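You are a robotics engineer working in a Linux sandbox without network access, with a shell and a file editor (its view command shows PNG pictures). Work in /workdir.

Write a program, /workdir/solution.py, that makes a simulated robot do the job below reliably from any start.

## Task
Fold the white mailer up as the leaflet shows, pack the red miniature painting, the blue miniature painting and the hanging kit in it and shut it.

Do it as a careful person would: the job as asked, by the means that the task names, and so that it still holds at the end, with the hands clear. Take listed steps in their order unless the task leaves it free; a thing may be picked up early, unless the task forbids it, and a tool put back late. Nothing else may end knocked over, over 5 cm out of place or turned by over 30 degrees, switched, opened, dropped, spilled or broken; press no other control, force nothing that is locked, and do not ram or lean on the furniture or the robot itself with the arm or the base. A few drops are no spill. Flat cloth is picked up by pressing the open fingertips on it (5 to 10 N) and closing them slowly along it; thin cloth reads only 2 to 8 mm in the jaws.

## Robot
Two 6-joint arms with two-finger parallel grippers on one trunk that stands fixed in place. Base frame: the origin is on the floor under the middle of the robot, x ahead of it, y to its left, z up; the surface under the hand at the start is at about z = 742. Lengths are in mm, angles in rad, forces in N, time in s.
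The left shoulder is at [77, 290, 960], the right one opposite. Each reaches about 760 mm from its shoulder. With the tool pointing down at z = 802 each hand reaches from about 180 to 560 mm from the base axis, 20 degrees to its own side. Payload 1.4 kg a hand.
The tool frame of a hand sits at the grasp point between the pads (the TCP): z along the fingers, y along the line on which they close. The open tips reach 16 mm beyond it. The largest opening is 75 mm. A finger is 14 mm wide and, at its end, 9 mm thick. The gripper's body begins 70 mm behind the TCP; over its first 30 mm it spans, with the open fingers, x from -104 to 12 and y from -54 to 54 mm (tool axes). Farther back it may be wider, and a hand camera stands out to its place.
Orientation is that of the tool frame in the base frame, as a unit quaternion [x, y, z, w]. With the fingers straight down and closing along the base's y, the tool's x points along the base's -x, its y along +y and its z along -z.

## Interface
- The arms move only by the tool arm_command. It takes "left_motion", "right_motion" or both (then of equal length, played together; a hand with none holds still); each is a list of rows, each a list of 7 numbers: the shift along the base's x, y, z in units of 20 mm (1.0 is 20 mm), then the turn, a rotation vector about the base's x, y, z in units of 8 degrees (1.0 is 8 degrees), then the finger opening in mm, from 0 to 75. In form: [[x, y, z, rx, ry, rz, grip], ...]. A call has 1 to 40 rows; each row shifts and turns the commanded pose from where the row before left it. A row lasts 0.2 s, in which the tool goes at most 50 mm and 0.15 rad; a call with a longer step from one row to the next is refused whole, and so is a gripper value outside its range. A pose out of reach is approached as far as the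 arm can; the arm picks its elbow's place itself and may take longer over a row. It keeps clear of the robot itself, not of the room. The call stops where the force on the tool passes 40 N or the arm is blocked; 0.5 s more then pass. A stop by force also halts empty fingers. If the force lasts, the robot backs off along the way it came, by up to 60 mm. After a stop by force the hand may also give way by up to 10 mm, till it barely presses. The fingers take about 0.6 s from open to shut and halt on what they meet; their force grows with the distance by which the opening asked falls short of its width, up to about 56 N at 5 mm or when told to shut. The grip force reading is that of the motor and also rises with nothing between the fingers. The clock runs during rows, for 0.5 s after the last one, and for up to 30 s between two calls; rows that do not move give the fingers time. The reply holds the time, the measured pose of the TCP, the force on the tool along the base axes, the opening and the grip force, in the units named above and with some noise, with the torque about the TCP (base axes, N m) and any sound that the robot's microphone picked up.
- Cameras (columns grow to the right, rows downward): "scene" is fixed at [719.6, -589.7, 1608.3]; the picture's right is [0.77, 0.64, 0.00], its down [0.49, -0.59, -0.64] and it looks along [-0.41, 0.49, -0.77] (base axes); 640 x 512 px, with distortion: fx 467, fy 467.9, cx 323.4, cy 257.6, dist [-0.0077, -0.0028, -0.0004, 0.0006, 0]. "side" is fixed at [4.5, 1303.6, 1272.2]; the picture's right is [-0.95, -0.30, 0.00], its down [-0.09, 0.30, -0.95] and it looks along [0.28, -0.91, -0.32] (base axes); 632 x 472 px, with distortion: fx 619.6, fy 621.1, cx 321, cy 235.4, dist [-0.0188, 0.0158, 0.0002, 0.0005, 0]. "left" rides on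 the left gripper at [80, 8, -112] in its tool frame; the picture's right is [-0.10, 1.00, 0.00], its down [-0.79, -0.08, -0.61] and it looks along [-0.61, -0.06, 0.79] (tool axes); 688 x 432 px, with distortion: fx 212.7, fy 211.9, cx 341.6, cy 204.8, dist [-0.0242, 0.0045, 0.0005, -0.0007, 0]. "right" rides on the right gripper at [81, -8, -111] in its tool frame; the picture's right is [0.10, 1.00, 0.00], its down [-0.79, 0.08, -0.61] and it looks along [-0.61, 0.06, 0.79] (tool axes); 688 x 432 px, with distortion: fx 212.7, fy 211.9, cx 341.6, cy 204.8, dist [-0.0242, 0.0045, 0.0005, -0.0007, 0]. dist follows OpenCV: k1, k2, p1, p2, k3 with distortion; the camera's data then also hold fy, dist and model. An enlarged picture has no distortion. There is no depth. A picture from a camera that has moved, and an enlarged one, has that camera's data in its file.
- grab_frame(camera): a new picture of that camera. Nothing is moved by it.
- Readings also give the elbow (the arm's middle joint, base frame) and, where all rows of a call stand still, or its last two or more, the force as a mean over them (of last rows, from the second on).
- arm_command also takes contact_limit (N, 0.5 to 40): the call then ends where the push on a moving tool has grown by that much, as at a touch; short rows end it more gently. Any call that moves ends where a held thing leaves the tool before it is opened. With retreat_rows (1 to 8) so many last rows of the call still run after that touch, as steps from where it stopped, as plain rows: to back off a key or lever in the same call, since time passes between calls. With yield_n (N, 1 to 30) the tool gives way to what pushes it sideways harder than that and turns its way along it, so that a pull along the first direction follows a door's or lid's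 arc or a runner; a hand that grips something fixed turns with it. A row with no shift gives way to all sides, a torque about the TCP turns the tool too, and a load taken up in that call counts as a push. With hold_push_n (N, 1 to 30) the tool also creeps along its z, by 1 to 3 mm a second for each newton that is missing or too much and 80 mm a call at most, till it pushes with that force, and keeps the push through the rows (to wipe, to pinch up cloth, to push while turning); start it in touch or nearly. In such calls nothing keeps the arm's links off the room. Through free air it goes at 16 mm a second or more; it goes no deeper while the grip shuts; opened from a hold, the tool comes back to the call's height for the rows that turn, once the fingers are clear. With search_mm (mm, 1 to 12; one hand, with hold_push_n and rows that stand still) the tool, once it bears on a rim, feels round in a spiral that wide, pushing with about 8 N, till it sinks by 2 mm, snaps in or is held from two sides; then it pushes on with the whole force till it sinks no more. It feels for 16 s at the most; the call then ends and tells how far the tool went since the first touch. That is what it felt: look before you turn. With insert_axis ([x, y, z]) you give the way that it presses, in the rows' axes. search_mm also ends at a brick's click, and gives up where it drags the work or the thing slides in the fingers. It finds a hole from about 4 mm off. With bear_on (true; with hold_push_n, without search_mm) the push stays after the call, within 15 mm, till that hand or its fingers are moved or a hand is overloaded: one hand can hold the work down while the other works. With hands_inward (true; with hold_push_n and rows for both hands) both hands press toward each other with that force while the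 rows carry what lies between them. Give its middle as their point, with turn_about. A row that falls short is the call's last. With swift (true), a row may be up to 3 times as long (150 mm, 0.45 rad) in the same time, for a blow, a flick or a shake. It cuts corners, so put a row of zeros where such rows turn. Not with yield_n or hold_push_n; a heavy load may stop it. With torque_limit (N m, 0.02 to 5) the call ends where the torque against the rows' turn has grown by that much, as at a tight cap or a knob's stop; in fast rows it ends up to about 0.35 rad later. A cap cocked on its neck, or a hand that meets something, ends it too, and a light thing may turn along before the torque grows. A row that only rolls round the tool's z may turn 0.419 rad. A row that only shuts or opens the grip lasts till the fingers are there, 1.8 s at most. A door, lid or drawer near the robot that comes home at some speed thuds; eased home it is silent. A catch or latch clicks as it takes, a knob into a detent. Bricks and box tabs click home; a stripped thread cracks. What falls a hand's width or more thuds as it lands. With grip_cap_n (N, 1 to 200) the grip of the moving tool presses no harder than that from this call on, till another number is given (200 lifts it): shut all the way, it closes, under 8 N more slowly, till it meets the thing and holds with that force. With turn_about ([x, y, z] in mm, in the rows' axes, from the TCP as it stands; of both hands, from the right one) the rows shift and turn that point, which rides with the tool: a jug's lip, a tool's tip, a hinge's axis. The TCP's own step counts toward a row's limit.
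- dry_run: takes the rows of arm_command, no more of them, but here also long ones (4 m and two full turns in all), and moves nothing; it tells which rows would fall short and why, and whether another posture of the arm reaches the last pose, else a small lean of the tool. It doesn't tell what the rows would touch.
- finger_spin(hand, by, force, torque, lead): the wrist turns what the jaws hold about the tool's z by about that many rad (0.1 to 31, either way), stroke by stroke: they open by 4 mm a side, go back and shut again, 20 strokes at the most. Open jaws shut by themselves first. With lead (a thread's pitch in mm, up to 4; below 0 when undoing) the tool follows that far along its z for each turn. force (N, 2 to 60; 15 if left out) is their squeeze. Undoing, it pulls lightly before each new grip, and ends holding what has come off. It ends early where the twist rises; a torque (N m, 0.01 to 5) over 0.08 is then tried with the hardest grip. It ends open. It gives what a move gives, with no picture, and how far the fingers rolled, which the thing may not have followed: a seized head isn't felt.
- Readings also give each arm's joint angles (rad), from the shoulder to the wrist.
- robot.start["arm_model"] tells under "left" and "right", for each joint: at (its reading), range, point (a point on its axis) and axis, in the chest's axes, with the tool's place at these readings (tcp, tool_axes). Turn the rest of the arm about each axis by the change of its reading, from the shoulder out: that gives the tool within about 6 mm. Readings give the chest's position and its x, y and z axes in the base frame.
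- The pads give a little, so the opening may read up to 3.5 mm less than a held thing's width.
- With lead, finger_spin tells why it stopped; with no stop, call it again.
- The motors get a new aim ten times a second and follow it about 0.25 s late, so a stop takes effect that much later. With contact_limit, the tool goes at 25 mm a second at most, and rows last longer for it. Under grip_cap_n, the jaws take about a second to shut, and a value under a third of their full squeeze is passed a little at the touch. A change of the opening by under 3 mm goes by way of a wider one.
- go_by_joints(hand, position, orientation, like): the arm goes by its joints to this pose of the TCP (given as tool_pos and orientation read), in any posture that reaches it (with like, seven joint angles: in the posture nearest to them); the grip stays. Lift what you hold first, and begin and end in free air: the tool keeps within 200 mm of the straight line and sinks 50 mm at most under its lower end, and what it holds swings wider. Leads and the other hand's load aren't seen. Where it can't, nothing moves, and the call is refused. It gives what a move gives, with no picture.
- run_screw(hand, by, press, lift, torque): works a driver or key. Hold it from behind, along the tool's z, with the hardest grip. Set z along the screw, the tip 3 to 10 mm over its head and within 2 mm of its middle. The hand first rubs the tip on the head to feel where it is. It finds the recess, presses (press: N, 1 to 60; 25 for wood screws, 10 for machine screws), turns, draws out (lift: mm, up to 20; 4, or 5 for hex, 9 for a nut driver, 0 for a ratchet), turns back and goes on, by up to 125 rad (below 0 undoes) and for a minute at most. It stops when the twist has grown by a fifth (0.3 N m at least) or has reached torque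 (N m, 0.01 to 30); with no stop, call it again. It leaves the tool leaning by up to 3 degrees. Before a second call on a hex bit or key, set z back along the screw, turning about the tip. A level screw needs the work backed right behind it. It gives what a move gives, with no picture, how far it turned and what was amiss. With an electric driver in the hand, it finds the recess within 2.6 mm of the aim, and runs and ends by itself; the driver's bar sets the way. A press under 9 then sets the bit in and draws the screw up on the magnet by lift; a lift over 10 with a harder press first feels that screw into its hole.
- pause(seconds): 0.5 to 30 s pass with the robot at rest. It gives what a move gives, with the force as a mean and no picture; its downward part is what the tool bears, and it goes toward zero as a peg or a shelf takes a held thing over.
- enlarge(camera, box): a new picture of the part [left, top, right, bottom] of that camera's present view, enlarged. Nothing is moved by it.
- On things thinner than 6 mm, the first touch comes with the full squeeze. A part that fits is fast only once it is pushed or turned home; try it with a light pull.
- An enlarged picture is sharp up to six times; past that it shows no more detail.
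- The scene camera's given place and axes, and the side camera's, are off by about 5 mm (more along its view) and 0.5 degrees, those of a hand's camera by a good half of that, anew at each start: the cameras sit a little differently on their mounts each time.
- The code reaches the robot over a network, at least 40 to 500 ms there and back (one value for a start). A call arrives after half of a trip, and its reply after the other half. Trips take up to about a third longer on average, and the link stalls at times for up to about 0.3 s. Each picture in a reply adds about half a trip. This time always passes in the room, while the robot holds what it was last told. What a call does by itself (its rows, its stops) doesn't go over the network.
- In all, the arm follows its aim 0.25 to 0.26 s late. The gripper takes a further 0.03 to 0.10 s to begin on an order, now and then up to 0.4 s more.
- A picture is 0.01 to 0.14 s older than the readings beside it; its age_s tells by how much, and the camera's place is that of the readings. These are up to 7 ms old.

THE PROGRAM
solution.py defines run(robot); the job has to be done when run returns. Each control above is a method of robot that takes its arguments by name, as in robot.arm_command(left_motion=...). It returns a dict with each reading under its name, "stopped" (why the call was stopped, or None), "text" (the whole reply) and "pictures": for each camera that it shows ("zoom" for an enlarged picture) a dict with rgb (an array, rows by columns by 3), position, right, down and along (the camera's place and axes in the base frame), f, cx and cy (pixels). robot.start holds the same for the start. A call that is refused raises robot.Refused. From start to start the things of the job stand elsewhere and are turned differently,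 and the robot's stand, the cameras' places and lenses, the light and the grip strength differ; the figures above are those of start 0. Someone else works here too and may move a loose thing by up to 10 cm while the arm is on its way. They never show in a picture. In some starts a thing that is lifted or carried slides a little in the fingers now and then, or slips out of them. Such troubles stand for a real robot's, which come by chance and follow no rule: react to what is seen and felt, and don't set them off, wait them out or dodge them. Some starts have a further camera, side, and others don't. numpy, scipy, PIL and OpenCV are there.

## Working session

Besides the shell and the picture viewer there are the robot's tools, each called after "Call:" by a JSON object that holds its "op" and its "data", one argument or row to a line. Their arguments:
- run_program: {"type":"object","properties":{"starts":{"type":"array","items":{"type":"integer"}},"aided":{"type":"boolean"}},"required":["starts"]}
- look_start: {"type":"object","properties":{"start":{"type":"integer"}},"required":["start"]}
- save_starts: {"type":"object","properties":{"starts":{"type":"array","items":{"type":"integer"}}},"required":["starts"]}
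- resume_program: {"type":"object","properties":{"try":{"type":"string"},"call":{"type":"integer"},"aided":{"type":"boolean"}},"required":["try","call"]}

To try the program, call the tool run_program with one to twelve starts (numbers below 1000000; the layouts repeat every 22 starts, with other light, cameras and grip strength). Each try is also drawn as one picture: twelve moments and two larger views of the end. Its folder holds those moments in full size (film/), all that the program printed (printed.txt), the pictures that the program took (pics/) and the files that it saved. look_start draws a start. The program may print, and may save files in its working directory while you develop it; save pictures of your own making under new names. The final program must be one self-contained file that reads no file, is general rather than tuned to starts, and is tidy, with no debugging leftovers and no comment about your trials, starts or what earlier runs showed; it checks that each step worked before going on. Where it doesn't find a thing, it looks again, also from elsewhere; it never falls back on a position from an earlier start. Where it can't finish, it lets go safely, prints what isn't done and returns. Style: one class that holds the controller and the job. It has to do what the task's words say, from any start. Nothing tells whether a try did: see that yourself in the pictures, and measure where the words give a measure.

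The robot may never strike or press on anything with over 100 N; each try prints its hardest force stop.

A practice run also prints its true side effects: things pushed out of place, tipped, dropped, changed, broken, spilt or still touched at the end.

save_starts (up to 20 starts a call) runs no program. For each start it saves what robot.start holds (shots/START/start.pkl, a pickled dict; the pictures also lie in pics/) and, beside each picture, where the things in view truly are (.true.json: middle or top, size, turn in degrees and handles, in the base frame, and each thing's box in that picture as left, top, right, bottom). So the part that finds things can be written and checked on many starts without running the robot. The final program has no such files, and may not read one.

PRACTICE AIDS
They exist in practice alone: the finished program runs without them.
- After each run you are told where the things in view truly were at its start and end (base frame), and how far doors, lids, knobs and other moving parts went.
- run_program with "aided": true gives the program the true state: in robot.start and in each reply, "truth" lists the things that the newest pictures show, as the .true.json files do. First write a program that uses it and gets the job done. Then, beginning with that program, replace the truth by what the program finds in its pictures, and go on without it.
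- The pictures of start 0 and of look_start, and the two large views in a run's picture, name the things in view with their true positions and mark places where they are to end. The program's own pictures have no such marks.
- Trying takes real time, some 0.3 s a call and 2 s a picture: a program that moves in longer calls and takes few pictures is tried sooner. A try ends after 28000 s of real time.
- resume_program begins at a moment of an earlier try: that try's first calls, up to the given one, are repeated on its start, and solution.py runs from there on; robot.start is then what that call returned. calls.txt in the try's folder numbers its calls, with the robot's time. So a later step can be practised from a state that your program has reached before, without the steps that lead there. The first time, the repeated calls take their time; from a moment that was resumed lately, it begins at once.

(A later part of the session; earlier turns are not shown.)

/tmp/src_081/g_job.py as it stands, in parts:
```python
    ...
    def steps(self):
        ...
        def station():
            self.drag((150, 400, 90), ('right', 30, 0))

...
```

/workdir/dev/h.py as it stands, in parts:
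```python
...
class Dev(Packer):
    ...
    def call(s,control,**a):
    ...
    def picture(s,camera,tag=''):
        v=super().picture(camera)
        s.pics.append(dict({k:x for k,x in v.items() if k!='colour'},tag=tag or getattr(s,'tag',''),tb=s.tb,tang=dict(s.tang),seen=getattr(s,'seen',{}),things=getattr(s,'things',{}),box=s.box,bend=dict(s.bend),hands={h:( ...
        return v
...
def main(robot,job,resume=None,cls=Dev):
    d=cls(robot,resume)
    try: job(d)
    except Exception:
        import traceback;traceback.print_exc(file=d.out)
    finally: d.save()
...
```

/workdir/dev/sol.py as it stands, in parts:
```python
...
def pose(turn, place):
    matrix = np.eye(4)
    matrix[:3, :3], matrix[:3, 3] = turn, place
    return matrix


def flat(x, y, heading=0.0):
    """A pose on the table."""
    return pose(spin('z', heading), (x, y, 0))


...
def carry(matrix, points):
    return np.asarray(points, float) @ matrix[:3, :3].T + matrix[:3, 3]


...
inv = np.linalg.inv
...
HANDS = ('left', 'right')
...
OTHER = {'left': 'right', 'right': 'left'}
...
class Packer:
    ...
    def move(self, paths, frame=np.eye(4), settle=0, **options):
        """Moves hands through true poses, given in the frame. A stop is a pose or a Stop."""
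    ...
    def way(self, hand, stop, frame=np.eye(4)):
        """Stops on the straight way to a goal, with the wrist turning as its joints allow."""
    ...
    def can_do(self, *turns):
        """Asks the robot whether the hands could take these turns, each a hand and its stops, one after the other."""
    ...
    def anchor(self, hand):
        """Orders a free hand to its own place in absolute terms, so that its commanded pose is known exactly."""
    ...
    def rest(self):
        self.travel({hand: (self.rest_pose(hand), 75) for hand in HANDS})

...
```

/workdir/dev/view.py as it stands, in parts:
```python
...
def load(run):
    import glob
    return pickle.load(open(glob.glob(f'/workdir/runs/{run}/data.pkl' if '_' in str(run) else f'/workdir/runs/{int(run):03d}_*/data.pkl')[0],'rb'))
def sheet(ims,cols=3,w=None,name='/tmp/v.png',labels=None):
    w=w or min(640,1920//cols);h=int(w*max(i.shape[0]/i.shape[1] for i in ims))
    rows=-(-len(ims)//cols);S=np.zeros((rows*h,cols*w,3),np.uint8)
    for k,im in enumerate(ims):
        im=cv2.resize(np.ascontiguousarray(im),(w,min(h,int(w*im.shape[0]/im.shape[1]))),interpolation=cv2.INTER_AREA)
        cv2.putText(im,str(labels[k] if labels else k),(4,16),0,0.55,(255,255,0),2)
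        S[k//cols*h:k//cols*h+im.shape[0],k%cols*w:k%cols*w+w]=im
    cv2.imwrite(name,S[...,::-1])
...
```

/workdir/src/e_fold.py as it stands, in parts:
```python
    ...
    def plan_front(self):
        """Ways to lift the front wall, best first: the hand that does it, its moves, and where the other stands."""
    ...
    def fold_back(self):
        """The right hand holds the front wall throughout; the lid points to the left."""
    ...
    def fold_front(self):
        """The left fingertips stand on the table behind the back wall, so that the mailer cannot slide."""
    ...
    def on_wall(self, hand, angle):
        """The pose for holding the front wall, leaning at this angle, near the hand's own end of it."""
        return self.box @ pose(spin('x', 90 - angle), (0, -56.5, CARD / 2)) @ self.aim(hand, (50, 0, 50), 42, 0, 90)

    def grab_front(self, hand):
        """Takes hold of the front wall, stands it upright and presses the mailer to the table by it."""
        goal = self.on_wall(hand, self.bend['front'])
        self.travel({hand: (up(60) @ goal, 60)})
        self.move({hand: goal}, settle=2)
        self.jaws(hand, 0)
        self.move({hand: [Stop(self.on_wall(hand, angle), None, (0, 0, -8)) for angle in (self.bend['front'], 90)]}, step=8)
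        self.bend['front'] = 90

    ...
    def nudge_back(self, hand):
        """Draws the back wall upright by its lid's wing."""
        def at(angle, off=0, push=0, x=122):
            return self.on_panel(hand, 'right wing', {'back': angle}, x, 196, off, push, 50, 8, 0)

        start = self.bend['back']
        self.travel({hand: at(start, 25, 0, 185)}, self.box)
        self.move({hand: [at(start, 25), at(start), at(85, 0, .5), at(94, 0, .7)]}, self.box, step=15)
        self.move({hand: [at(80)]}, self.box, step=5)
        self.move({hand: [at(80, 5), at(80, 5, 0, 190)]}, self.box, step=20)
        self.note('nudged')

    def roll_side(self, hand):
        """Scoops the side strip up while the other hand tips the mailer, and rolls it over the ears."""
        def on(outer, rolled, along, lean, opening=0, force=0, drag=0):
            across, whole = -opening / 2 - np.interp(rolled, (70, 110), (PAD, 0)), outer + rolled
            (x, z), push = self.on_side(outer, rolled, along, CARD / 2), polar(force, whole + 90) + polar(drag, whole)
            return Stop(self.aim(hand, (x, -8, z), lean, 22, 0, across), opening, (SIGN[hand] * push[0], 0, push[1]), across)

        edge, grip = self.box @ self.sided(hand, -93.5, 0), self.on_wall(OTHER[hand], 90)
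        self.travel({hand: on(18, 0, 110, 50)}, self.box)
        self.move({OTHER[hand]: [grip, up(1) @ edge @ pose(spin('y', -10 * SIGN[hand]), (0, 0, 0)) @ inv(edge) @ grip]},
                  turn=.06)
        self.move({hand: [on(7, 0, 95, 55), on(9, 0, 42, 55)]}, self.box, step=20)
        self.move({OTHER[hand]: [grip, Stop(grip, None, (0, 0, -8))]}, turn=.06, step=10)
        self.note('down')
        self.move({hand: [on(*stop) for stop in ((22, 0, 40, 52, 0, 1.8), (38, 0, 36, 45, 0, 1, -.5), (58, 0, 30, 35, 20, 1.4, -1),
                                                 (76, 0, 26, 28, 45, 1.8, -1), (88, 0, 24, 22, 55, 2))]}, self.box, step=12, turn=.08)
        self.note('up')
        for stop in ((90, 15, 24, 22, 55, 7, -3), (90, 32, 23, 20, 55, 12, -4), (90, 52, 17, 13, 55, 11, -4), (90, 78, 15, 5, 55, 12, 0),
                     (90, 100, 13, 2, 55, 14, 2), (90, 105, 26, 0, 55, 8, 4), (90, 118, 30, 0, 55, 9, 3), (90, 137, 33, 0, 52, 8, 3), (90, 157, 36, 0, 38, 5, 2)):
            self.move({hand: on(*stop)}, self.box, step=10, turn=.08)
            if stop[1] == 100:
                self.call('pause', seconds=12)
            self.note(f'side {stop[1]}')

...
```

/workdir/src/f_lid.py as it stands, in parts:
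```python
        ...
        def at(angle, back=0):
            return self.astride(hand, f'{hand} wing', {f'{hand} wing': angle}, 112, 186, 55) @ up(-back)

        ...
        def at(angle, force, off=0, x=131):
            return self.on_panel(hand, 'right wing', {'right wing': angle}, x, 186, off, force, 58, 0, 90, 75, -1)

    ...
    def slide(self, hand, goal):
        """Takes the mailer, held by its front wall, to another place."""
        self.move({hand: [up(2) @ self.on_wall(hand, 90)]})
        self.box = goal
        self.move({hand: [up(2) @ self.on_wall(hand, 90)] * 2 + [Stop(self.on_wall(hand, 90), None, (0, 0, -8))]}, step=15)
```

```bash
cd /workdir; python3 dev/lg.py 084_start23 | uniq -c | cut -c1-100| awk 'NR<8 || /Fail/' ; python3 dev/lg.py 084_start26 | cut -c1-170;  python3 dev/lg.py 084_start32 ready "" b | cut -c1-190; python3 dev/lg.py 084_start40 "" "" n | cut -c1-150
```

```text
      1 ##### 084_start23
      1  calibrated 18 [1.7 2. 3. 2.4 1.5 1.4 2. 2.9 2. 2. 2.8 2.6 2.4 2.7 2.2 2.1 2.5 2.1] [ 0.1 -0
      1 #25 look  
      1  spotted blue miniature painting [-312.3 550.6 30.5] 0.92
      1  spotted blue miniature painting [-390.7 593.9 34.3] 2.2
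      1  spotted blue miniature painting [-392.6 594. 33.4] 0.71
      1  spotted hanging kit [229.7 500.7 138.4] 0.65
      1 NameError: name 'Failure' is not defined
##### 084_start26
 calibrated 18 [60.6 59.4 45.9 44.4 22.2 29. 12.4 21.1 15. 16.5 7.8 6.3 13.8 12.2 19.6 9.7 34.8 18. ] [-0. -0.2 -0.3 0.3 0. -0.1] [ 0.2 -0.3 0.3 -0.1 0. 0.1] [-34. 471.2 
#25 look d[-10,-2,0]  
 spotted red miniature painting [-265. 290.6 139. ] 1.34
 spotted blue miniature painting [-112.9 240.4 51.7] 0.52
 spotted hanging kit [349.5 483. 40.3] 2.38
 spotted hanging kit [346.6 481.1 40.8] 2.23
== ready call 95 t=129.3
 plan 21.92 right (0, 0, -24)
#42 flicked d[45,58,46]  
#43 stroked d[43,56,46]  
#50 look d[31,49,47] tilt1 
== front call 125 t=195.3
ABORT front
##### 084_start32
 plan 43.78 left (0, 0, np.float64(-17.356775154027186))
#37 flicked F=17 d[-2,2,0]   l:[25.2 -149.8 23.2] l20 p7 F[-0.1 1.1 1.7] w0.0 r:[40.9 26.3 4.4] l32 p-24 F[-1.7 0.9 16.6] w0.0
#38 stroked F=113 d[-3,3,-1]   l:[-60.9 -37.7 52.4] l21 p16 F[5.1 -7.6 4.2] w0.0 r:[40.8 27.1 4.4] l32 p-24 F[-0.8 1. 15.9] w0.0
#45 look F=54 d[-3,3,-1]  
== front call 103 t=201.5
 drag ('left', 15, 180) 13 32
#52 look F=57 d[1,5,0]  
 drag ('right', 30, 180) 15 21
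#59 look d[3,3,0]  
 drag ('right', 30, 0) 8 8
== station call 144 t=279.3
#60 rolled F=78 B=28 L=16 lo=-8 d[-14,28,-4] tilt44  l:[-10.6 95.1 17. ] l-5 p-52 F[-3. 8. 19.9] w0.0 r:[-15.2 17.6 135.6] l-28 p-28 F[-6.9 -26.4 -10.3] w2.1
#61 down F=93 B=9 L=3 lo=3 lt=3 d[0,3,0] tilt1  l:[-0.2 331.6 26.5] l18 p-56 F[-1. -0.6 0.3] w0.0 r:[-2.4 -50.6 43.4] l-29 p-3 F[-1.7 -2.3 4.1] w2.5
#62 over F=36 rw=-5 B=84 L=135 lw=-5 T=-58 d[1,-6,-1]   l:[4.2 -11.5 26. ] l13 p-28 F[-3.7 3.6 11.6] w0.0 r:[-0.7 -96.9 24.1] l-45 p44 F[-3.5 -1.9 6.5] w2.5
#63 back set rw=-1 B=3 lw=-1 T=-38 d[0,-3,0]   l:[5.1 86.4 47.5] l17 p-52 F[0.1 0.4 5.4] w0.0 r:[-0.9 -94.7 24.1] l-45 p45 F[-0.5 -1.7 4.4] w2.5
#64 free F=62 rw=-75 B=19 L=160 lw=-75 T=-44 ro=2 d[3,-11,0] tilt19  l:[6.9 62.5 22.6] l17 p-51 F[-0.6 2.1 15.8] w0.0 r:[0.5 -77.9 115.8] l-31 p8 F[-0.2 1.3 -2.4] w45.5
#65 over ro=0 F=127 B=0 lfe=-3 d[4,-14,0]   l:[7.1 62.9 22.2] l17 p-51 F[-0.8 2.1 16.5] w0.0 r:[22. -67.1 7.6] l-15 p7 F[-1.5 -9.3 13.3] w0.0
#66 front set F=82 lfe=0 ro=2 B=15 d[4,-12,0] tilt15  l:[7. 63.6 22. ] l17 p-51 F[-0.8 1.9 15.8] w0.0 r:[24.6 -87.3 123.8] l-15 p5 F[0.7 1.1 -1.6] w0.0
#73 look ro=0 rw=-43 L=98 lw=-43 li=-11 d[1,-15,0]  
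== walls call 196 t=420.4
ABORT walls
##### 084_start40
 calibrated 18 [1. 1.2 2.8 2.6 1. 2. 3.2 2.8 1.5 2.8 2.3 3.5 1.7 1.7 2.3 2.2 2.1 3.2] [-0.1 0.1 -0.4 0.3 -0.1 -0.1] [-0. -0.1 0.2 -0.1 -0.1 -0. ] [-25
#25 look  
 spotted blue miniature painting [-269.5 272.2 74.1] 1.17
 spotted hanging kit [408.8 433.3 11.7] 0.64
== ready call 76 t=110.0
 plan 38.78 right (0, 0, -24)
#37 flicked F=16 L=3  
#38 stroked F=113  
#45 look F=56  
== front call 106 t=171.8
 drag ('right', 15, 180) 13 20
#52 look d[17,-3,-5]  
 drag ('right', 30, 0) 10 10
== station call 130 t=212.3
 !! 131 None ['heard: thud']
 !! 132 stopped in row 3 (left hand): the arm was blocked (forearm on something outside); the commanded pose is now the measured one ['heard: thud']
#53 rolled F=26 lw=14 L=7 lt=4 li=4 lo=3 lbe=4 B=73 d[68,59,-12] tilt78 
#54 down F=87 lt=1 li=1 lbe=1 lw=1 B=28 L=0 d[25,2,-6] tilt4 
#55 over F=38 lo=0 B=96 L=18 d[34,-13,-6]  
#56 back set F=36 B=50 L=14 d[36,-8,-6] tilt2 
#57 free F=56 d[27,-31,-2]  
#58 over F=51 B=56 d[25,-13,0]  
#59 front set d[25,-13,0]  
#66 look B=50 d[25,-13,0]  
== walls call 184 t=343.8
ABORT walls
```

```bash
cd /workdir; grep -n "Failure" src/a_head.py; tail -12 runs/084_start23/log.txt | cut -c1-200; head -1 runs/084_start26/log.txt | cut -c150-400;  head -1 runs/084_start40/log.txt | cut -c150-400; python3 - <<'EOF'
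import sys; sys.path.insert(0,'/workdir/dev')
from view import *
ims=[];lab=[]
for r,tags in(('084_start26',None),('084_start40',None)):
    P=load(r)['pics']
    idx=[i for i,p in enumerate(P) if p['camera']=='scene' and 'pose' in p]
    for i in idx[:1]+idx[1::max(1,len(idx)//5)][:5]: ims.append(P[i]['rgb']);lab.append(f"{r[-2:]} {i} {P[i]['tag']}")
sheet(ims,4,480,labels=lab)
EOF
```

```text
    whole(d)
    ~~~~~^^^
  File "/workdir/dev/h.py", line 103, in whole
    f();d.mark(f.__name__)
    ~^^
  File "/workdir/dev/sol.py", line 1268, in front
    self.raise_front()
    ~~~~~~~~~~~~~~~~^^
  File "/workdir/dev/sol.py", line 773, in raise_front
    raise Failure('the front wall is out of reach')
          ^^^^^^^
NameError: name 'Failure' is not defined
.3  0.3 -0.1  0.   0.1] [-34.  471.2  11.2]
-0. ] [-25.6 404.    6.5]
```

View /tmp/v.png

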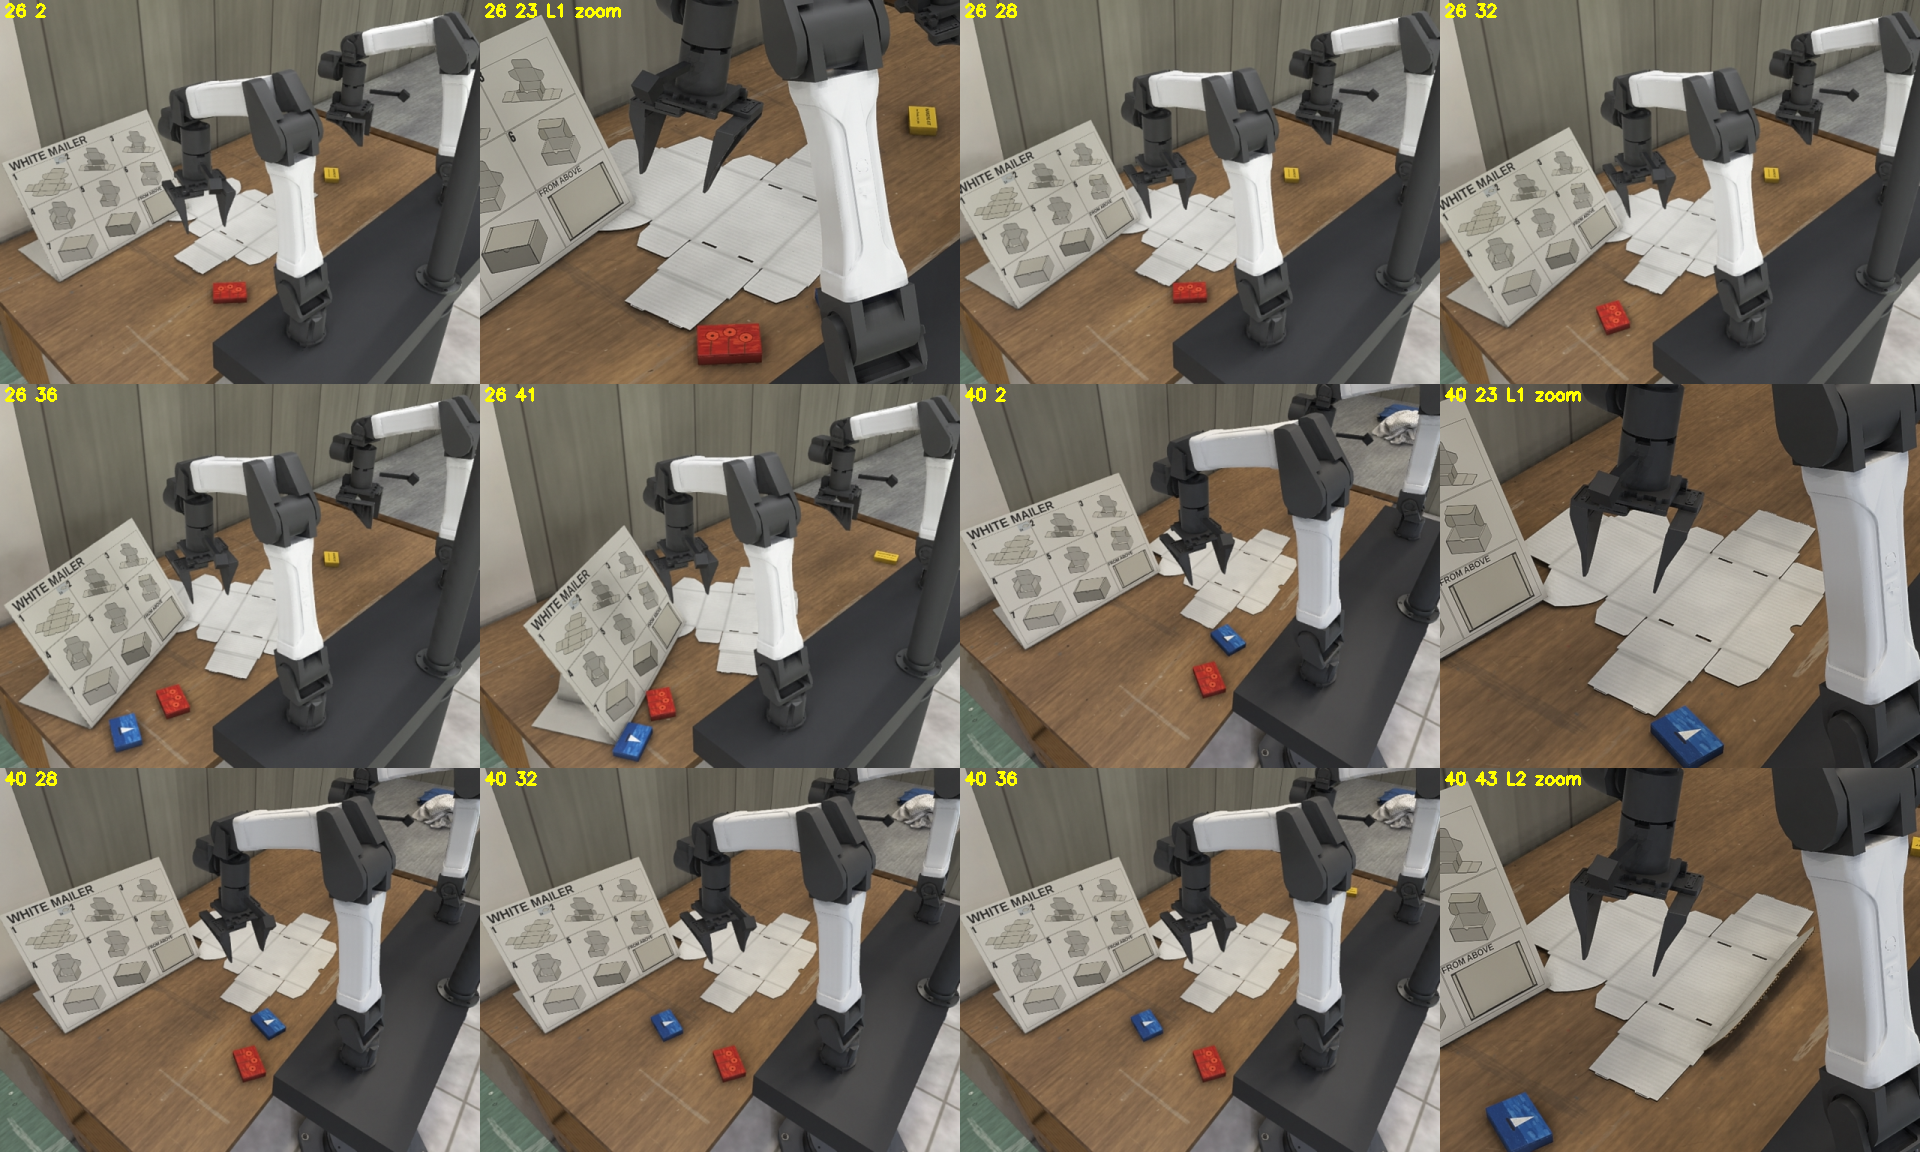

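```bash
cd /workdir; grep -n "class Packer" src/*; python3 dev/lg.py 084_start24 standard "right rolled" n F,B,rfe,rbe,ro,rt,ri,L | cut -c1-100;python3 dev/lg.py 081_start19 "right ears" right_end r F,B,rfe,rbe,ro,rt,ri | cut -c1-140; python3 dev/view.py 084_start24 83,84,85,86,88,90 3 600
```

```text
src/b_ctl.py:1:class Packer:
##### 084_start24
#74 grabbed F=90 rfe=-35 B=80 rbe=-21 d[0,-3,0]  
#75 back ear over F=92 rfe=-35 B=74 rbe=163 d[-8,1,2]  
#76 back ear set F=92 rfe=-35 B=74 rbe=95 d[-7,1,2]  
#77 front ear over F=92 rfe=172 B=74 rbe=95 d[-7,1,1]  
#78 front ear set F=91 rfe=96 B=74 rbe=95 d[-7,1,1]  
#79 nudged F=91 rfe=96 B=91 rbe=95 L=2 d[-6,0,1]  
== right ears call 230 t=524.9
#80 down F=90 rfe=96 B=89 rbe=95 L=1 ro=12 rt=6 ri=6 tilt1 
#81 up F=90 rfe=96 B=89 ro=90 rt=5 ri=5 rbe=95 L=1 tilt1 
#82 side 15 F=90 rfe=96 B=89 ro=90 rt=16 ri=12 rbe=95 L=1 tilt1 
#83 side 32 F=91 rfe=96 B=89 ro=90 rt=40 ri=13 rbe=95 L=1 tilt1 
#84 side 52 F=89 rfe=96 B=91 ro=84 rt=60 ri=12 rbe=95 L=1  
#85 side 78 F=90 rfe=96 B=89 ro=77 rt=69 ri=10 rbe=95 L=1  
#86 side 100 F=90 rfe=96 B=87 ro=73 rt=75 ri=8 rbe=95 L=1  
#87 side 105 F=91 rfe=96 B=86 ro=77 rt=77 ri=7 rbe=95 L=1 d[-6,4,3]  
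#88 side 118 F=91 rfe=96 B=85 ro=75 rt=81 ri=7 rbe=95 L=1 d[-6,4,3]  
 !! 253 stopped in row 2 (right hand): the force on the tool passed its limit at 40 N (the readings 
#89 side 137 F=90 rfe=96 B=80 ro=73 rt=89 ri=7 rbe=95 L=1 d[-7,7,3]  
#90 side 157 F=91 rfe=96 B=84 ro=78 rt=96 ri=5 rbe=125 L=0 d[-7,6,3]  
== right rolled call 256 t=574.9
##### 081_start19
#92 down F=91 rfe=95 rbe=97 B=89 rt=6 ro=11 ri=6 d[-2,0,0]   r:[217.6 -8.7 13.6] l55 p22 F[0.6 1.5 -0.6] w0.0
#93 up F=91 rfe=95 rt=5 ro=88 ri=4 rbe=97 B=89 d[-2,0,0]   r:[123.9 -9.6 95.1] l24 p22 F[3.8 -4.9 -0.3] w54.9
#94 side 15 F=91 rfe=95 rt=14 ro=90 ri=11 rbe=97 B=89 d[-2,0,0]   r:[110.7 -11.3 92.3] l24 p22 F[2.5 1.2 1.7] w54.8
#95 side 32 F=92 rfe=95 rt=39 ro=90 ri=13 rbe=97 B=89 d[-2,-1,0] tilt1  r:[98.2 -14.8 84.7] l22 p21 F[3. 0.2 3.8] w54.9
#96 side 55 F=92 rfe=95 rt=56 ro=90 ri=12 rbe=97 B=89 d[-2,-1,0] tilt1  r:[94.4 -14.4 81.9] l14 p22 F[3.4 -0.3 2.1] w54.9
#97 side 80 F=92 rfe=95 rt=65 ro=90 ri=25 rbe=97 B=89 d[-2,-1,0] tilt1  r:[92.1 -13.4 78.2] l5 p22 F[2.7 1.7 5.6] w54.8
#98 side 110 F=91 rfe=89 rt=65 ro=88 ri=82 rbe=90 B=89 d[-2,-1,0]   r:[95.5 -24. 51.5] l-3 p19 F[-0.6 0.8 1.4] w54.9
#99 side 135 F=91 rfe=90 rt=69 ro=90 ri=109 rbe=90 B=89 d[-2,-1,0]   r:[110.4 -26.9 39.4] l-4 p19 F[-1.3 -0.5 0.7] w52.3
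#100 side 157 F=91 rfe=90 rt=69 ro=90 ri=111 rbe=90 B=89 d[-1,-2,0]   r:[105.6 -25.4 33.4] l-3 p19 F[-0.4 -2.1 2.3] w38.3
== right rolled call 285 t=518.4
#101 squeezed F=91 rfe=90 rt=65 ro=90 ri=115 rbe=90 B=89 d[-1,-2,0]   r:[90.3 -11. 17.7] l0 p24 F[-0.8 -0.3 1.1] w8.3
#102 stroked F=91 rfe=90 rt=65 ro=90 ri=115 rbe=90 B=89 d[0,-2,0]   r:[89.9 -18.2 5.2] l-0 p22 F[-0.7 1.6 14.9] w9.0
#103 stroked F=91 rfe=90 rt=64 ro=90 ri=116 rbe=90 B=88 d[0,-3,0]   r:[91.9 -19.5 16.6] l-0 p22 F[-3.2 2.2 14.7] w8.9
#104 squeezed F=91 rfe=90 rt=60 ro=90 ri=119 rbe=90 B=88 d[0,-3,0]   r:[90.7 -12.7 17.8] l0 p23 F[-0.4 -0.2 1.6] w8.2
#105 stroked F=91 rfe=90 rt=61 ro=90 ri=119 rbe=90 B=88 d[0,-3,0]   r:[93.1 -21.8 8.3] l-0 p22 F[-1.1 1. 26.3] w8.4
#106 stroked F=91 rfe=90 rt=61 ro=90 ri=119 rbe=90 B=88 d[0,-3,0]   r:[92.7 -22.7 18.3] l-0 p21 F[0.5 -1.3 26.6] w8.5
#107 squeezed F=91 rfe=90 rt=60 ro=90 ri=120 rbe=90 B=88 d[0,-3,0]   r:[89.7 -11.7 20. ] l-0 p23 F[0.2 -0.2 1.9] w8.1
#108 stroked F=91 rfe=90 rt=61 ro=90 ri=118 rbe=90 B=88 d[0,-3,0]   r:[92. -18.1 12.9] l-0 p22 F[-0.3 -0.5 22.3] w8.8
#109 stroked F=91 rfe=90 rt=65 ro=90 ri=115 rbe=90 B=88 d[0,-4,0]   r:[92. -22. 15.3] l-0 p21 F[-3.7 3.2 13.6] w9.2
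#110 squeezed F=91 rfe=90 rt=60 ro=90 ri=120 rbe=90 B=88 d[0,-4,0]   r:[89.9 -12.6 18.6] l-0 p24 F[1.7 -1.3 2.6] w8.3
#111 stroked F=91 rfe=90 rt=61 ro=90 ri=118 rbe=90 B=88 d[0,-4,0]   r:[93.5 -22.3 7.6] l-1 p21 F[-2.1 2.5 31. ] w8.4
#112 stroked F=91 rfe=90 rt=62 ro=90 ri=118 rbe=90 B=88 d[0,-5,-1]   r:[92.6 -25.7 18. ] l-1 p21 F[-1.2 2. 29.2] w8.7
 locked False
#113 seated F=91 rfe=90 rt=38 ro=50 ri=73 rbe=92 B=87 d[0,-5,-1]   r:[86.2 -14.9 102.3] l0 p23 F[-0.4 -0.3 -1.3] w0.3
#120 look F=91 rfe=90 rt=38 ro=50 ri=72 rbe=92 B=87 d[2,-3,0]  
== right_end call 358 t=667.9
```

View /tmp/v.png

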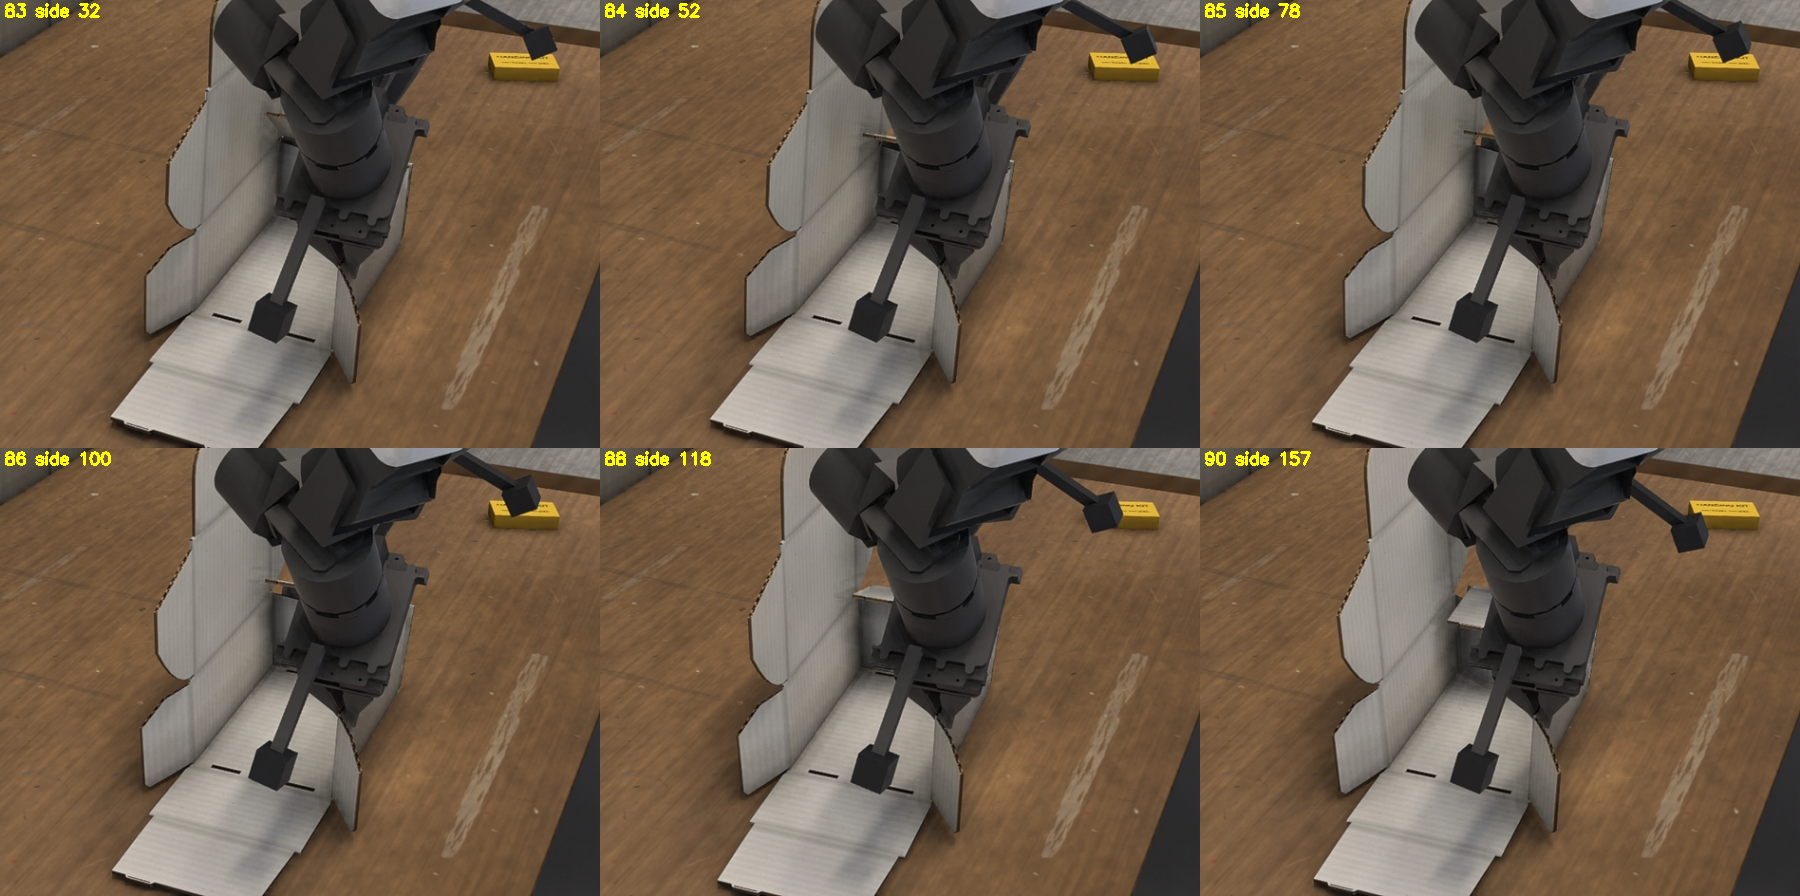

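```bash
cd /workdir; python3 - <<'EOF'
import re,glob
for f in sorted(glob.glob('runs/08[14]_*/log.txt')+glob.glob('runs/07[0-9]_*/log.txt')):
    cur=[];side='r'
    for l in open(f):
        if l.startswith('== ') and 'ears' in l: side=l[3]
        m=re.match(r'\s+#(\d+) (up|side \d+|squeezed|stroked|seated) (.*)\| dM',l)
        if m:
            a={k:int(v) for k,v in re.findall(r'([a-zA-Z]+)=(-?\d+)',m[3])}
            if m[2]=='up': cur=[f"{f.split('/')[1]} {side} F{a.get('F')} B{a.get('B')} L{a.get('L',0)} e{a.get(side+'fe')},{a.get(side+'be')}:"]
            if m[2] in('squeezed','stroked') and len(cur)>9: cur.append(f"{a.get(side+'t',0)}") 
            elif m[2]!='up': cur.append((f"o{a.get(side+'o',0)}/" if a.get(side+'o',0)<88 else '')+f"{a.get(side+'t',0)}/{a.get(side+'i',0)}")
            if m[2]=='seated': print(*cur)
        if 'click' in l and '!!' in l: cur.append('CLICK')
EOF
```

```text
070_start16 r F90 B86 L1 e95,96: 15/12 38/13 56/12 78/10 98/40 98/62 98/65 91/73 92/73 o43/59/43
070_start16 l F90 B71 L1 e94,98: 14/11 37/13 55/12 64/21 51/83 46/97 43/102 40/116 38/113 o41/33/68
69/111 CLICK 81/100 92/88
075_start16 l F90 B84 L0 e96,100: 17/12 43/12 60/12 84/9 93/58 93/71 92/72 68/112 73/107 CLICK 80 91/88
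081_start0 r F91 B82 L1 e92,96: 9/7 24/12 48/12 79/10 85/56 84/83 84/84 67/113 70/110 69 68 71 69 68 69 CLICK 80 82/98
081_start0 l F90 B83 L0 e92,99: 16/12 39/13 56/12 83/10 87/55 88/77 86/81 69/111 69/111 69 67 CLICK 80 85/95
081_start14 r F89 B4 L-1 eNone,1: o3/92/10 o2/100/8 o3/100/8 o3/104/8 o0/97/5 o0/91/5 o0/95/5 o0/159/-3 o0/160/-2 160 157 152 154 o0/96/14
081_start14 l F92 B3 L-1 e94,1: 10/9 26/14 47/14 65/19 70/81 73/100 72/102 68/112 68/112 63 62 62 61 61 62 67 61 63 60 o49/40/72
081_start19 r F91 B89 L1 e95,97: 14/11 39/13 56/12 65/25 65/82 69/109 69/111 65/115 65/115 64 60 61 61 60 61 65 60 61 62 o50/38/73
081_start19 l F90 B70 L0 e95,97: 12/9 30/12 48/12 64/18 52/81 48/96 45/102 45/124 50/127 44 50 o48/33/72
081_start2 r F90 B83 L1 e92,96: 9/7 25/13 43/13 68/12 86/40 88/75 87/80 67/113 CLICK 81 80/99
081_start2 l F91 B83 L0 e94,99: 13/10 36/13 53/13 85/10 86/64 86/80 85/82 68/112 CLICK 80 85/95
081_start3 r F90 B73 L-1 e95,90: 9/5 28/11 57/12 66/20 55/73 54/76 50/92 46/122 49/126 51 49 54 56 61 60 o49/34/74
081_start3 l F90 B70 L0 e95,97: 14/11 34/13 52/13 68/17 52/84 49/96 46/102 48/125 42/119 53 46 41 47 o51/33/72
084_start22 r F90 B89 L1 e93,97: 12/10 33/12 o80/83/9 o77/94/9 o77/94/9 o77/94/9 o77/94/9 o77/94/10 o77/94/9 93 90 101 102 94 154 154 154 o3/154/25
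084_start24 r F90 B89 L1 e96,95: 16/12 40/13 o84/60/12 o77/69/10 o73/75/8 o77/77/7 o75/81/7 o73/89/7 o78/96/5 96 93 93 92 93 92 93 92 o58/91/11
084_start28 r F90 B90 L1 e93,97: 14/11 34/13 o81/76/10 o77/93/10 o78/94/10 o78/94/10 o78/93/10 o78/93/11 o78/93/10 92 90 99 102 156 154 155 154 o19/93/12
084_start34 r F90 B89 L1 e93,98: 9/7 27/12 o80/77/10 o76/95/8 o76/95/8 o76/95/8 o76/95/8 o76/95/8 o76/95/8 94 96 99 154 154 154 154 154 o3/154/24
```

```bash
cd /workdir; python3 - <<'EOF'
p='src/b_ctl.py';s=open(p).read()
s=s.replace('class Packer:','''class Failure(Exception):
    """A step cannot be done."""


class Packer:''');open(p,'w').write(s)
EOF
for n in 22 24 28 34 32; do python3 dev/lg.py 084_start$n station walls b F,B,L| grep -A2 "rolled" | cut -c1-170; done; python3 dev/view.py 084_start32 57,59,60,61,62,63 3 600
```

```text
#58 rolled F=1 B=103 d[1,66,-2] tilt103  l:[0. 85. 3.6] l1 p-51 F[1.1 0. 13.6] w0.0 r:[3.2 93. 150.6] l-32 p-12 F[0.6 -5.9 0.5] w2.3
#59 down B=40 F=94 d[2,-1,-2]   l:[-0.3 331. 25.7] l18 p-57 F[-1.1 -0.2 1. ] w0.0 r:[1.1 -53.3 40.7] l-30 p-4 F[-4.9 -3.1 4.1] w2.3
#60 over B=143 F=35 d[1,-6,0]   l:[-5.4 16.2 29.2] l8 p-23 F[-3.2 8.8 16.2] w0.0 r:[1.9 -96.1 21.9] l-46 p44 F[2.4 -3.2 7.9] w2.3
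#46 rolled F=2 B=103 d[4,72,0] tilt103  l:[1.1 86.5 5. ] l1 p-51 F[-0.9 -1.8 13.2] w0.1 r:[2.2 97.3 151.4] l-31 p-12 F[-1.4 -7. -1. ] w2.7
#47 down F=94 B=42 d[4,4,0]   l:[2.4 334.9 29.4] l18 p-57 F[-1.6 -0.7 2. ] w0.1 r:[0.9 -50.9 42.4] l-30 p-4 F[3. -0.6 1.1] w2.7
#48 over F=36 B=144 d[2,-1,0]   l:[-4.2 17.9 31.6] l8 p-23 F[-5.6 11. 19.1] w0.1 r:[-1.2 -91.9 22.9] l-45 p44 F[-1. -0.6 5.1] w2.7
#62 rolled F=1 B=104 d[2,68,0] tilt104  l:[0.2 85.5 3.5] l1 p-51 F[1.2 -0.8 12.9] w0.1 r:[0.7 95.9 150.7] l-31 p-13 F[-0.2 -6. -0.9] w2.6
#63 down F=94 B=41 d[2,2,0]   l:[0.6 332.4 25.1] l18 p-57 F[-0.5 -0.5 1.2] w0.1 r:[-0.4 -48.8 40.8] l-30 p-3 F[1.4 -0.1 3.8] w2.6
#64 over F=35 B=142 d[0,-4,0]   l:[-6.6 17.4 29. ] l8 p-23 F[-1.3 8. 18. ] w0.1 r:[-1.7 -92. 22.3] l-45 p45 F[0.8 -2.1 6.7] w2.6
#50 rolled F=2 B=103 d[2,69,0] tilt103  l:[-1.1 87. 4.4] l0 p-51 F[-0.4 -1.6 12.6] w0.2 r:[0.1 94.9 150.7] l-31 p-12 F[-2.6 -7.8 -0.2] w2.0
#51 down B=40 F=94 d[5,2,1]   l:[1.2 334.2 28.8] l19 p-56 F[-0.9 -0.9 0.7] w0.2 r:[0.2 -50.5 40.6] l-30 p-4 F[-3.7 -2.8 4.6] w2.5
#52 over B=142 F=35 d[3,-2,1]   l:[-6.5 16. 31.7] l8 p-24 F[0.1 4.4 17. ] w0.2 r:[-0.4 -92. 22.9] l-45 p45 F[-1.9 0.3 5.3] w2.6
#60 rolled F=78 B=28 L=16 d[-14,28,-4] tilt44  l:[-10.6 95.1 17. ] l-5 p-52 F[-3. 8. 19.9] w0.0 r:[-15.2 17.6 135.6] l-28 p-28 F[-6.9 -26.4 -10.3] w2.1
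#61 down F=93 B=9 L=3 d[0,3,0] tilt1  l:[-0.2 331.6 26.5] l18 p-56 F[-1. -0.6 0.3] w0.0 r:[-2.4 -50.6 43.4] l-29 p-3 F[-1.7 -2.3 4.1] w2.5
#62 over F=36 B=84 L=135 d[1,-6,-1]   l:[4.2 -11.5 26. ] l13 p-28 F[-3.7 3.6 11.6] w0.0 r:[-0.7 -96.9 24.1] l-45 p44 F[-3.5 -1.9 6.5] w2.5
```

View /tmp/v.png

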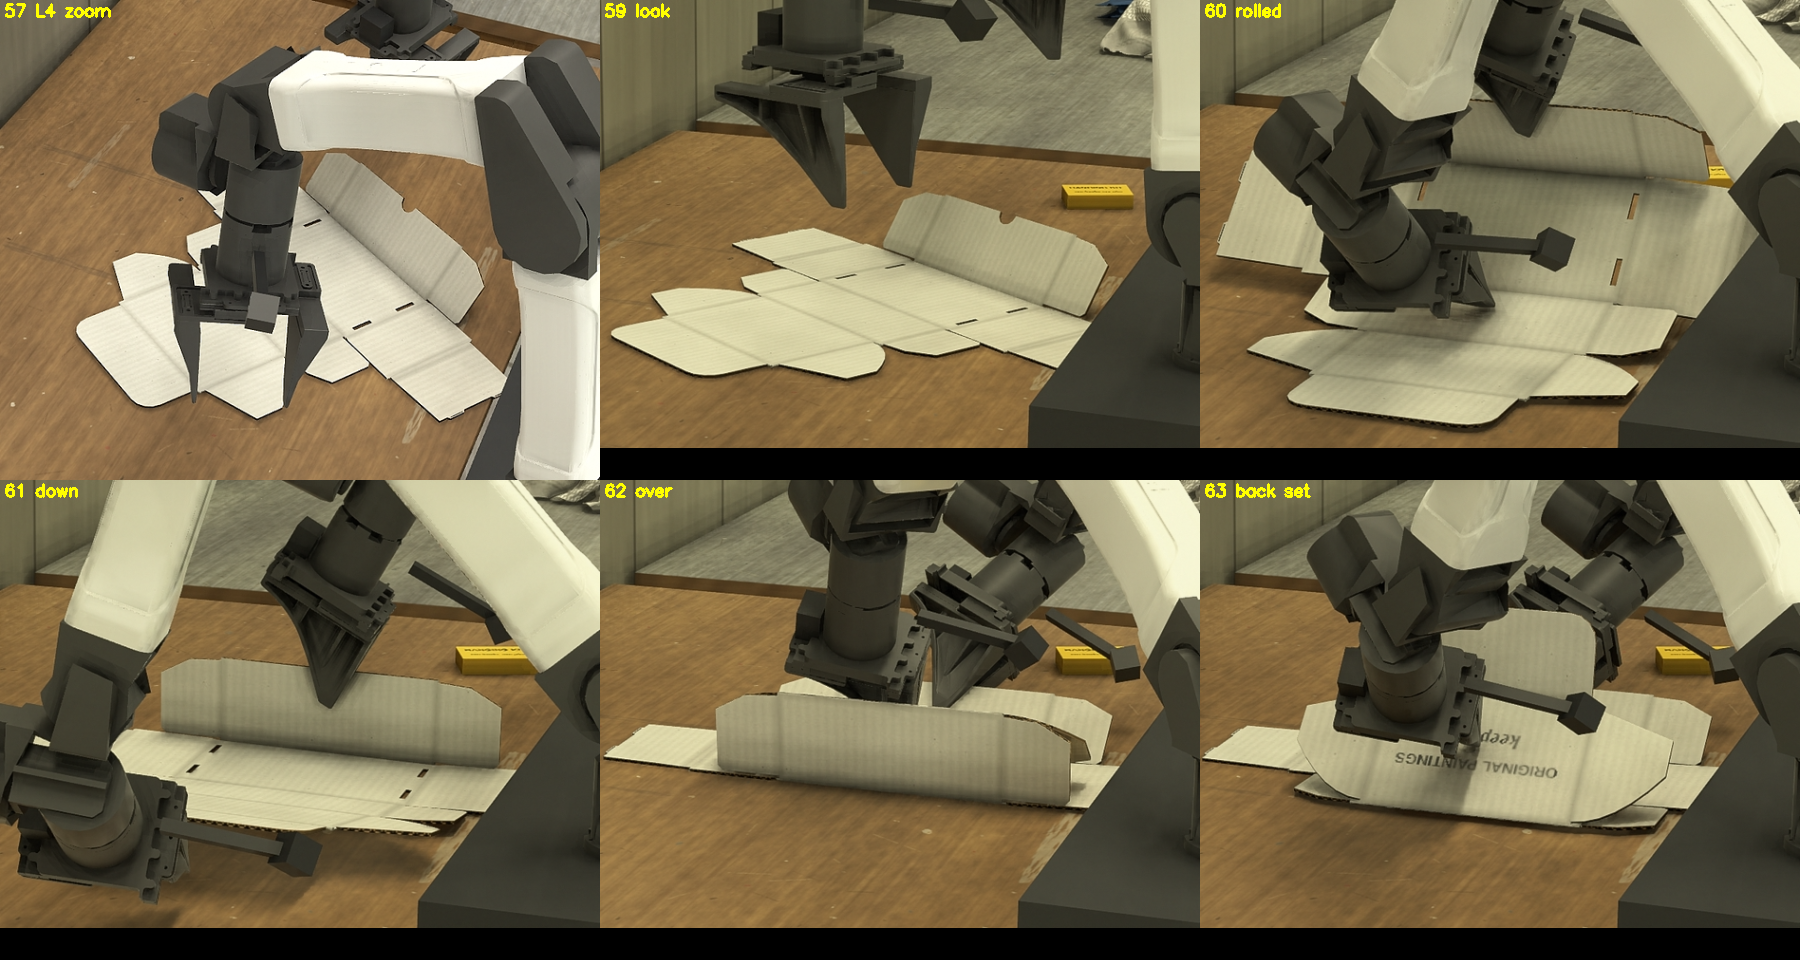

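```bash
cd /workdir; python3 - <<'EOF'
p='src/e_fold.py';s=open(p).read()
old=s[s.index("        for stop in ((90, 15, 24, 22, 55, 7, -3)"):s.index("            self.move({hand: on(*stop)}, self.box, step=10, turn=.08)")]
new='''        for stop in ((90, 15, 24, 22, 55, 7, -3), (90, 32, 23, 20, 55, 12, -3), (90, 55, 24, 13, 55, 9, 0), (90, 80, 24, 5, 55, 8, 2),
                     (90, 100, 24, 2, 55, 8, 3), (90, 118, 28, 0, 55, 9, 3), (90, 137, 33, 0, 52, 8, 3), (90, 157, 36, 0, 38, 5, 2)):
'''
s=s.replace(old,new).replace("self.call('pause', seconds=12)","self.call('pause', seconds=25)")
s=s.replace("at(85, 0, .5), at(94, 0, .7)]","at(82, 0, .4), at(89, 0, .6)]")
s=s.replace("for angle in (self.bend['front'], 90)]","for angle in (self.bend['front'], 87)]").replace("self.bend['front'] = 90","self.bend['front'] = 87").replace("self.on_wall(hand, 90)","self.on_wall(hand, 87)").replace("self.on_wall(OTHER[hand], 90)","self.on_wall(OTHER[hand], 87)")
open(p,'w').write(s)
p='src/f_lid.py';s=open(p).read();s=s.replace("self.on_wall(hand, 90)","self.on_wall(hand, 87)");open(p,'w').write(s)
p='src/g_job.py';s=open(p).read();s=s.replace("(150, 400, 90)","(150, 420, 90)");open(p,'w').write(s)
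EOF
cat > solution.py <<'EOF'
import sys; sys.path.insert(0,'/workdir/dev')
from h import *
def run(robot): main(robot,job,('084_start22','station'))
def job(d):
    d.box=flat(150,420,90);d.fold_back();d.fold_front()
EOF
cd dev; python3 mk.py; python3 dry.py; cd ..; cat > solution.py <<'EOF'
import sys; sys.path.insert(0,'/workdir/dev')
from h import *
def run(robot): main(robot,job)
def job(d):
    for h in HANDS: d.anchor(h)
    d.rest();d.picture('left');d.box=d.tb
    for room, hand, flick, stroke, above, pin in d.plan_front()[:40]:
        holder=OTHER[hand];a=d.way(holder, above) + [pin.pose, pin];b=d.way(hand, flick[0])
        ok=d.can_do((holder,a),(hand,b + flick[1:] + stroke))
        print(round(room+pin.push[2]),hand,len(a),len(b),carry(inv(d.box),pin.pose[:3,3]),pin.pose[:3,2]*100,flick[0].pose[:3,2]*100,flick[0].pose[:3,0]*100,d.last['text'][:330].replace('the arm would meet ','').replace('\n',' | '))
EOF
```

```text
dry ok, seconds 73
```

Call:
{"op": "run_program", "data": {
  "starts": [23],
  "aided": true
}}

```text
start 23: the program ran to its end; ended at 39 s after 44 calls; force stops 0; side effects: none; picture: runs/085_start23/film.png
truly, at the start (base frame, mm): white mailer middle [373.0, 16.0, 743.0], turned -101.0 degrees; red miniature painting middle [353.0, 446.0, 750.0], turned 94.0 degrees; white mailer inside top [377.0, 15.0, 745.0], turned -101.0 degrees; blue miniature painting middle [550.0, 308.0, 750.0], turned -60.0 degrees; hanging kit middle [497.0, -234.0, 750.0], turned -132.0 degrees; white mailer right inner wall middle [334.0, -190.0, 743.0], turned to 0.0 degrees (shut 90.0, open 0.0); white mailer right wall top middle [342.0, -151.0, 743.0], turned to 0.0 degrees (shut 90.0, open 0.0); white mailer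 right outer wall middle [349.0, -112.0, 743.0], turned to -0.0 degrees (shut 90.0, open 0.0); white mailer right front ear middle [262.0, -81.0, 743.0], turned to -0.0 degrees (shut 90.0, open 0.0); white mailer right back ear middle [442.0, -114.0, 743.0], turned to 0.0 degrees (shut 90.0, open 0.0); white mailer right lid wing middle [534.0, -125.0, 743.0], turned to 0.0 degrees (shut 90.0, open 0.0); white mailer left inner wall middle [411.0, 221.0, 743.0], turned to 0.0 degrees (shut 90.0, open 0.0)
truly, at the end (base frame, mm): white mailer middle [373.0, 16.0, 743.0], turned -101.0 degrees; red miniature painting middle [353.0, 446.0, 750.0], turned 94.0 degrees; white mailer inside top [377.0, 15.0, 745.0], turned -101.0 degrees; blue miniature painting middle [550.0, 308.0, 750.0], turned -60.0 degrees; hanging kit middle [497.0, -234.0, 750.0], turned -132.0 degrees; white mailer right inner wall middle [334.0, -190.0, 743.0], turned to 0.0 degrees (shut 90.0, open 0.0); white mailer left inner wall middle [411.0, 221.0, 743.0], turned to 0.0 degrees (shut 90.0, open 0.0); white mailer left wall top middle [404.0, 183.0, 743.0], turned to 0.0 degrees (shut 90.0, open 0.0); white mailer right wall top middle [342.0, -151.0, 743.0], turned to 0.0 degrees (shut 90.0, open 0.0); white mailer left front ear middle [304.0, 146.0, 743.0], turned to -0.0 degrees (shut 90.0, open 0.0); white mailer left outer wall middle [397.0, 144.0, 743.0], turned to -0.0 degrees (shut 90.0, open 0.0); white mailer right outer wall middle [349.0, -112.0, 743.0], turned to -0.0 degrees (shut 90.0, open 0.0); white mailer right back ear middle [442.0, -114.0, 743.0], turned to 0.0 degrees (shut 90.0, open 0.0); white mailer right front ear middle [262.0, -81.0, 743.0], turned to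 -0.0 degrees (shut 90.0, open 0.0); white mailer left back ear middle [484.0, 112.0, 743.0], turned to 0.0 degrees (shut 90.0, open 0.0); white mailer right lid wing middle [534.0, -125.0, 743.0], turned to 0.0 degrees (shut 90.0, open 0.0)
truly, parts that move: white mailer right inner wall turns from 90 (shut) to 0 (open) degrees: 0 at the start, 0 to 0 on the way, 0 at the end; white mailer right wall top turns from 90 (shut) to 0 (open) degrees: 0 at the start, 0 to 0 on the way, 0 at the end; white mailer right outer wall turns from 90 (shut) to 0 (open) degrees: -0 at the start, -0 to -0 on the way, -0 at the end; white mailer right front ear turns from 90 (shut) to 0 (open) degrees: -0 at the start, -0 to -0 on the way, -0 at the end; white mailer right back ear turns from 90 (shut) to 0 (open) degrees: 0 at the start, 0 to 0 on the way, 0 at the end; white mailer right lid wing turns from 90 (shut) to 0 (open) degrees: 0 at the start, 0 to 0 on the way, 0 at the end; white mailer left inner wall turns from 90 (shut) to 0 (open) degrees: 0 at the start, 0 to 0 on the way, 0 at the end; white mailer left wall top turns from 90 (shut) to 0 (open) degrees: 0 at the start, 0 to 0 on the way, 0 at the end
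```

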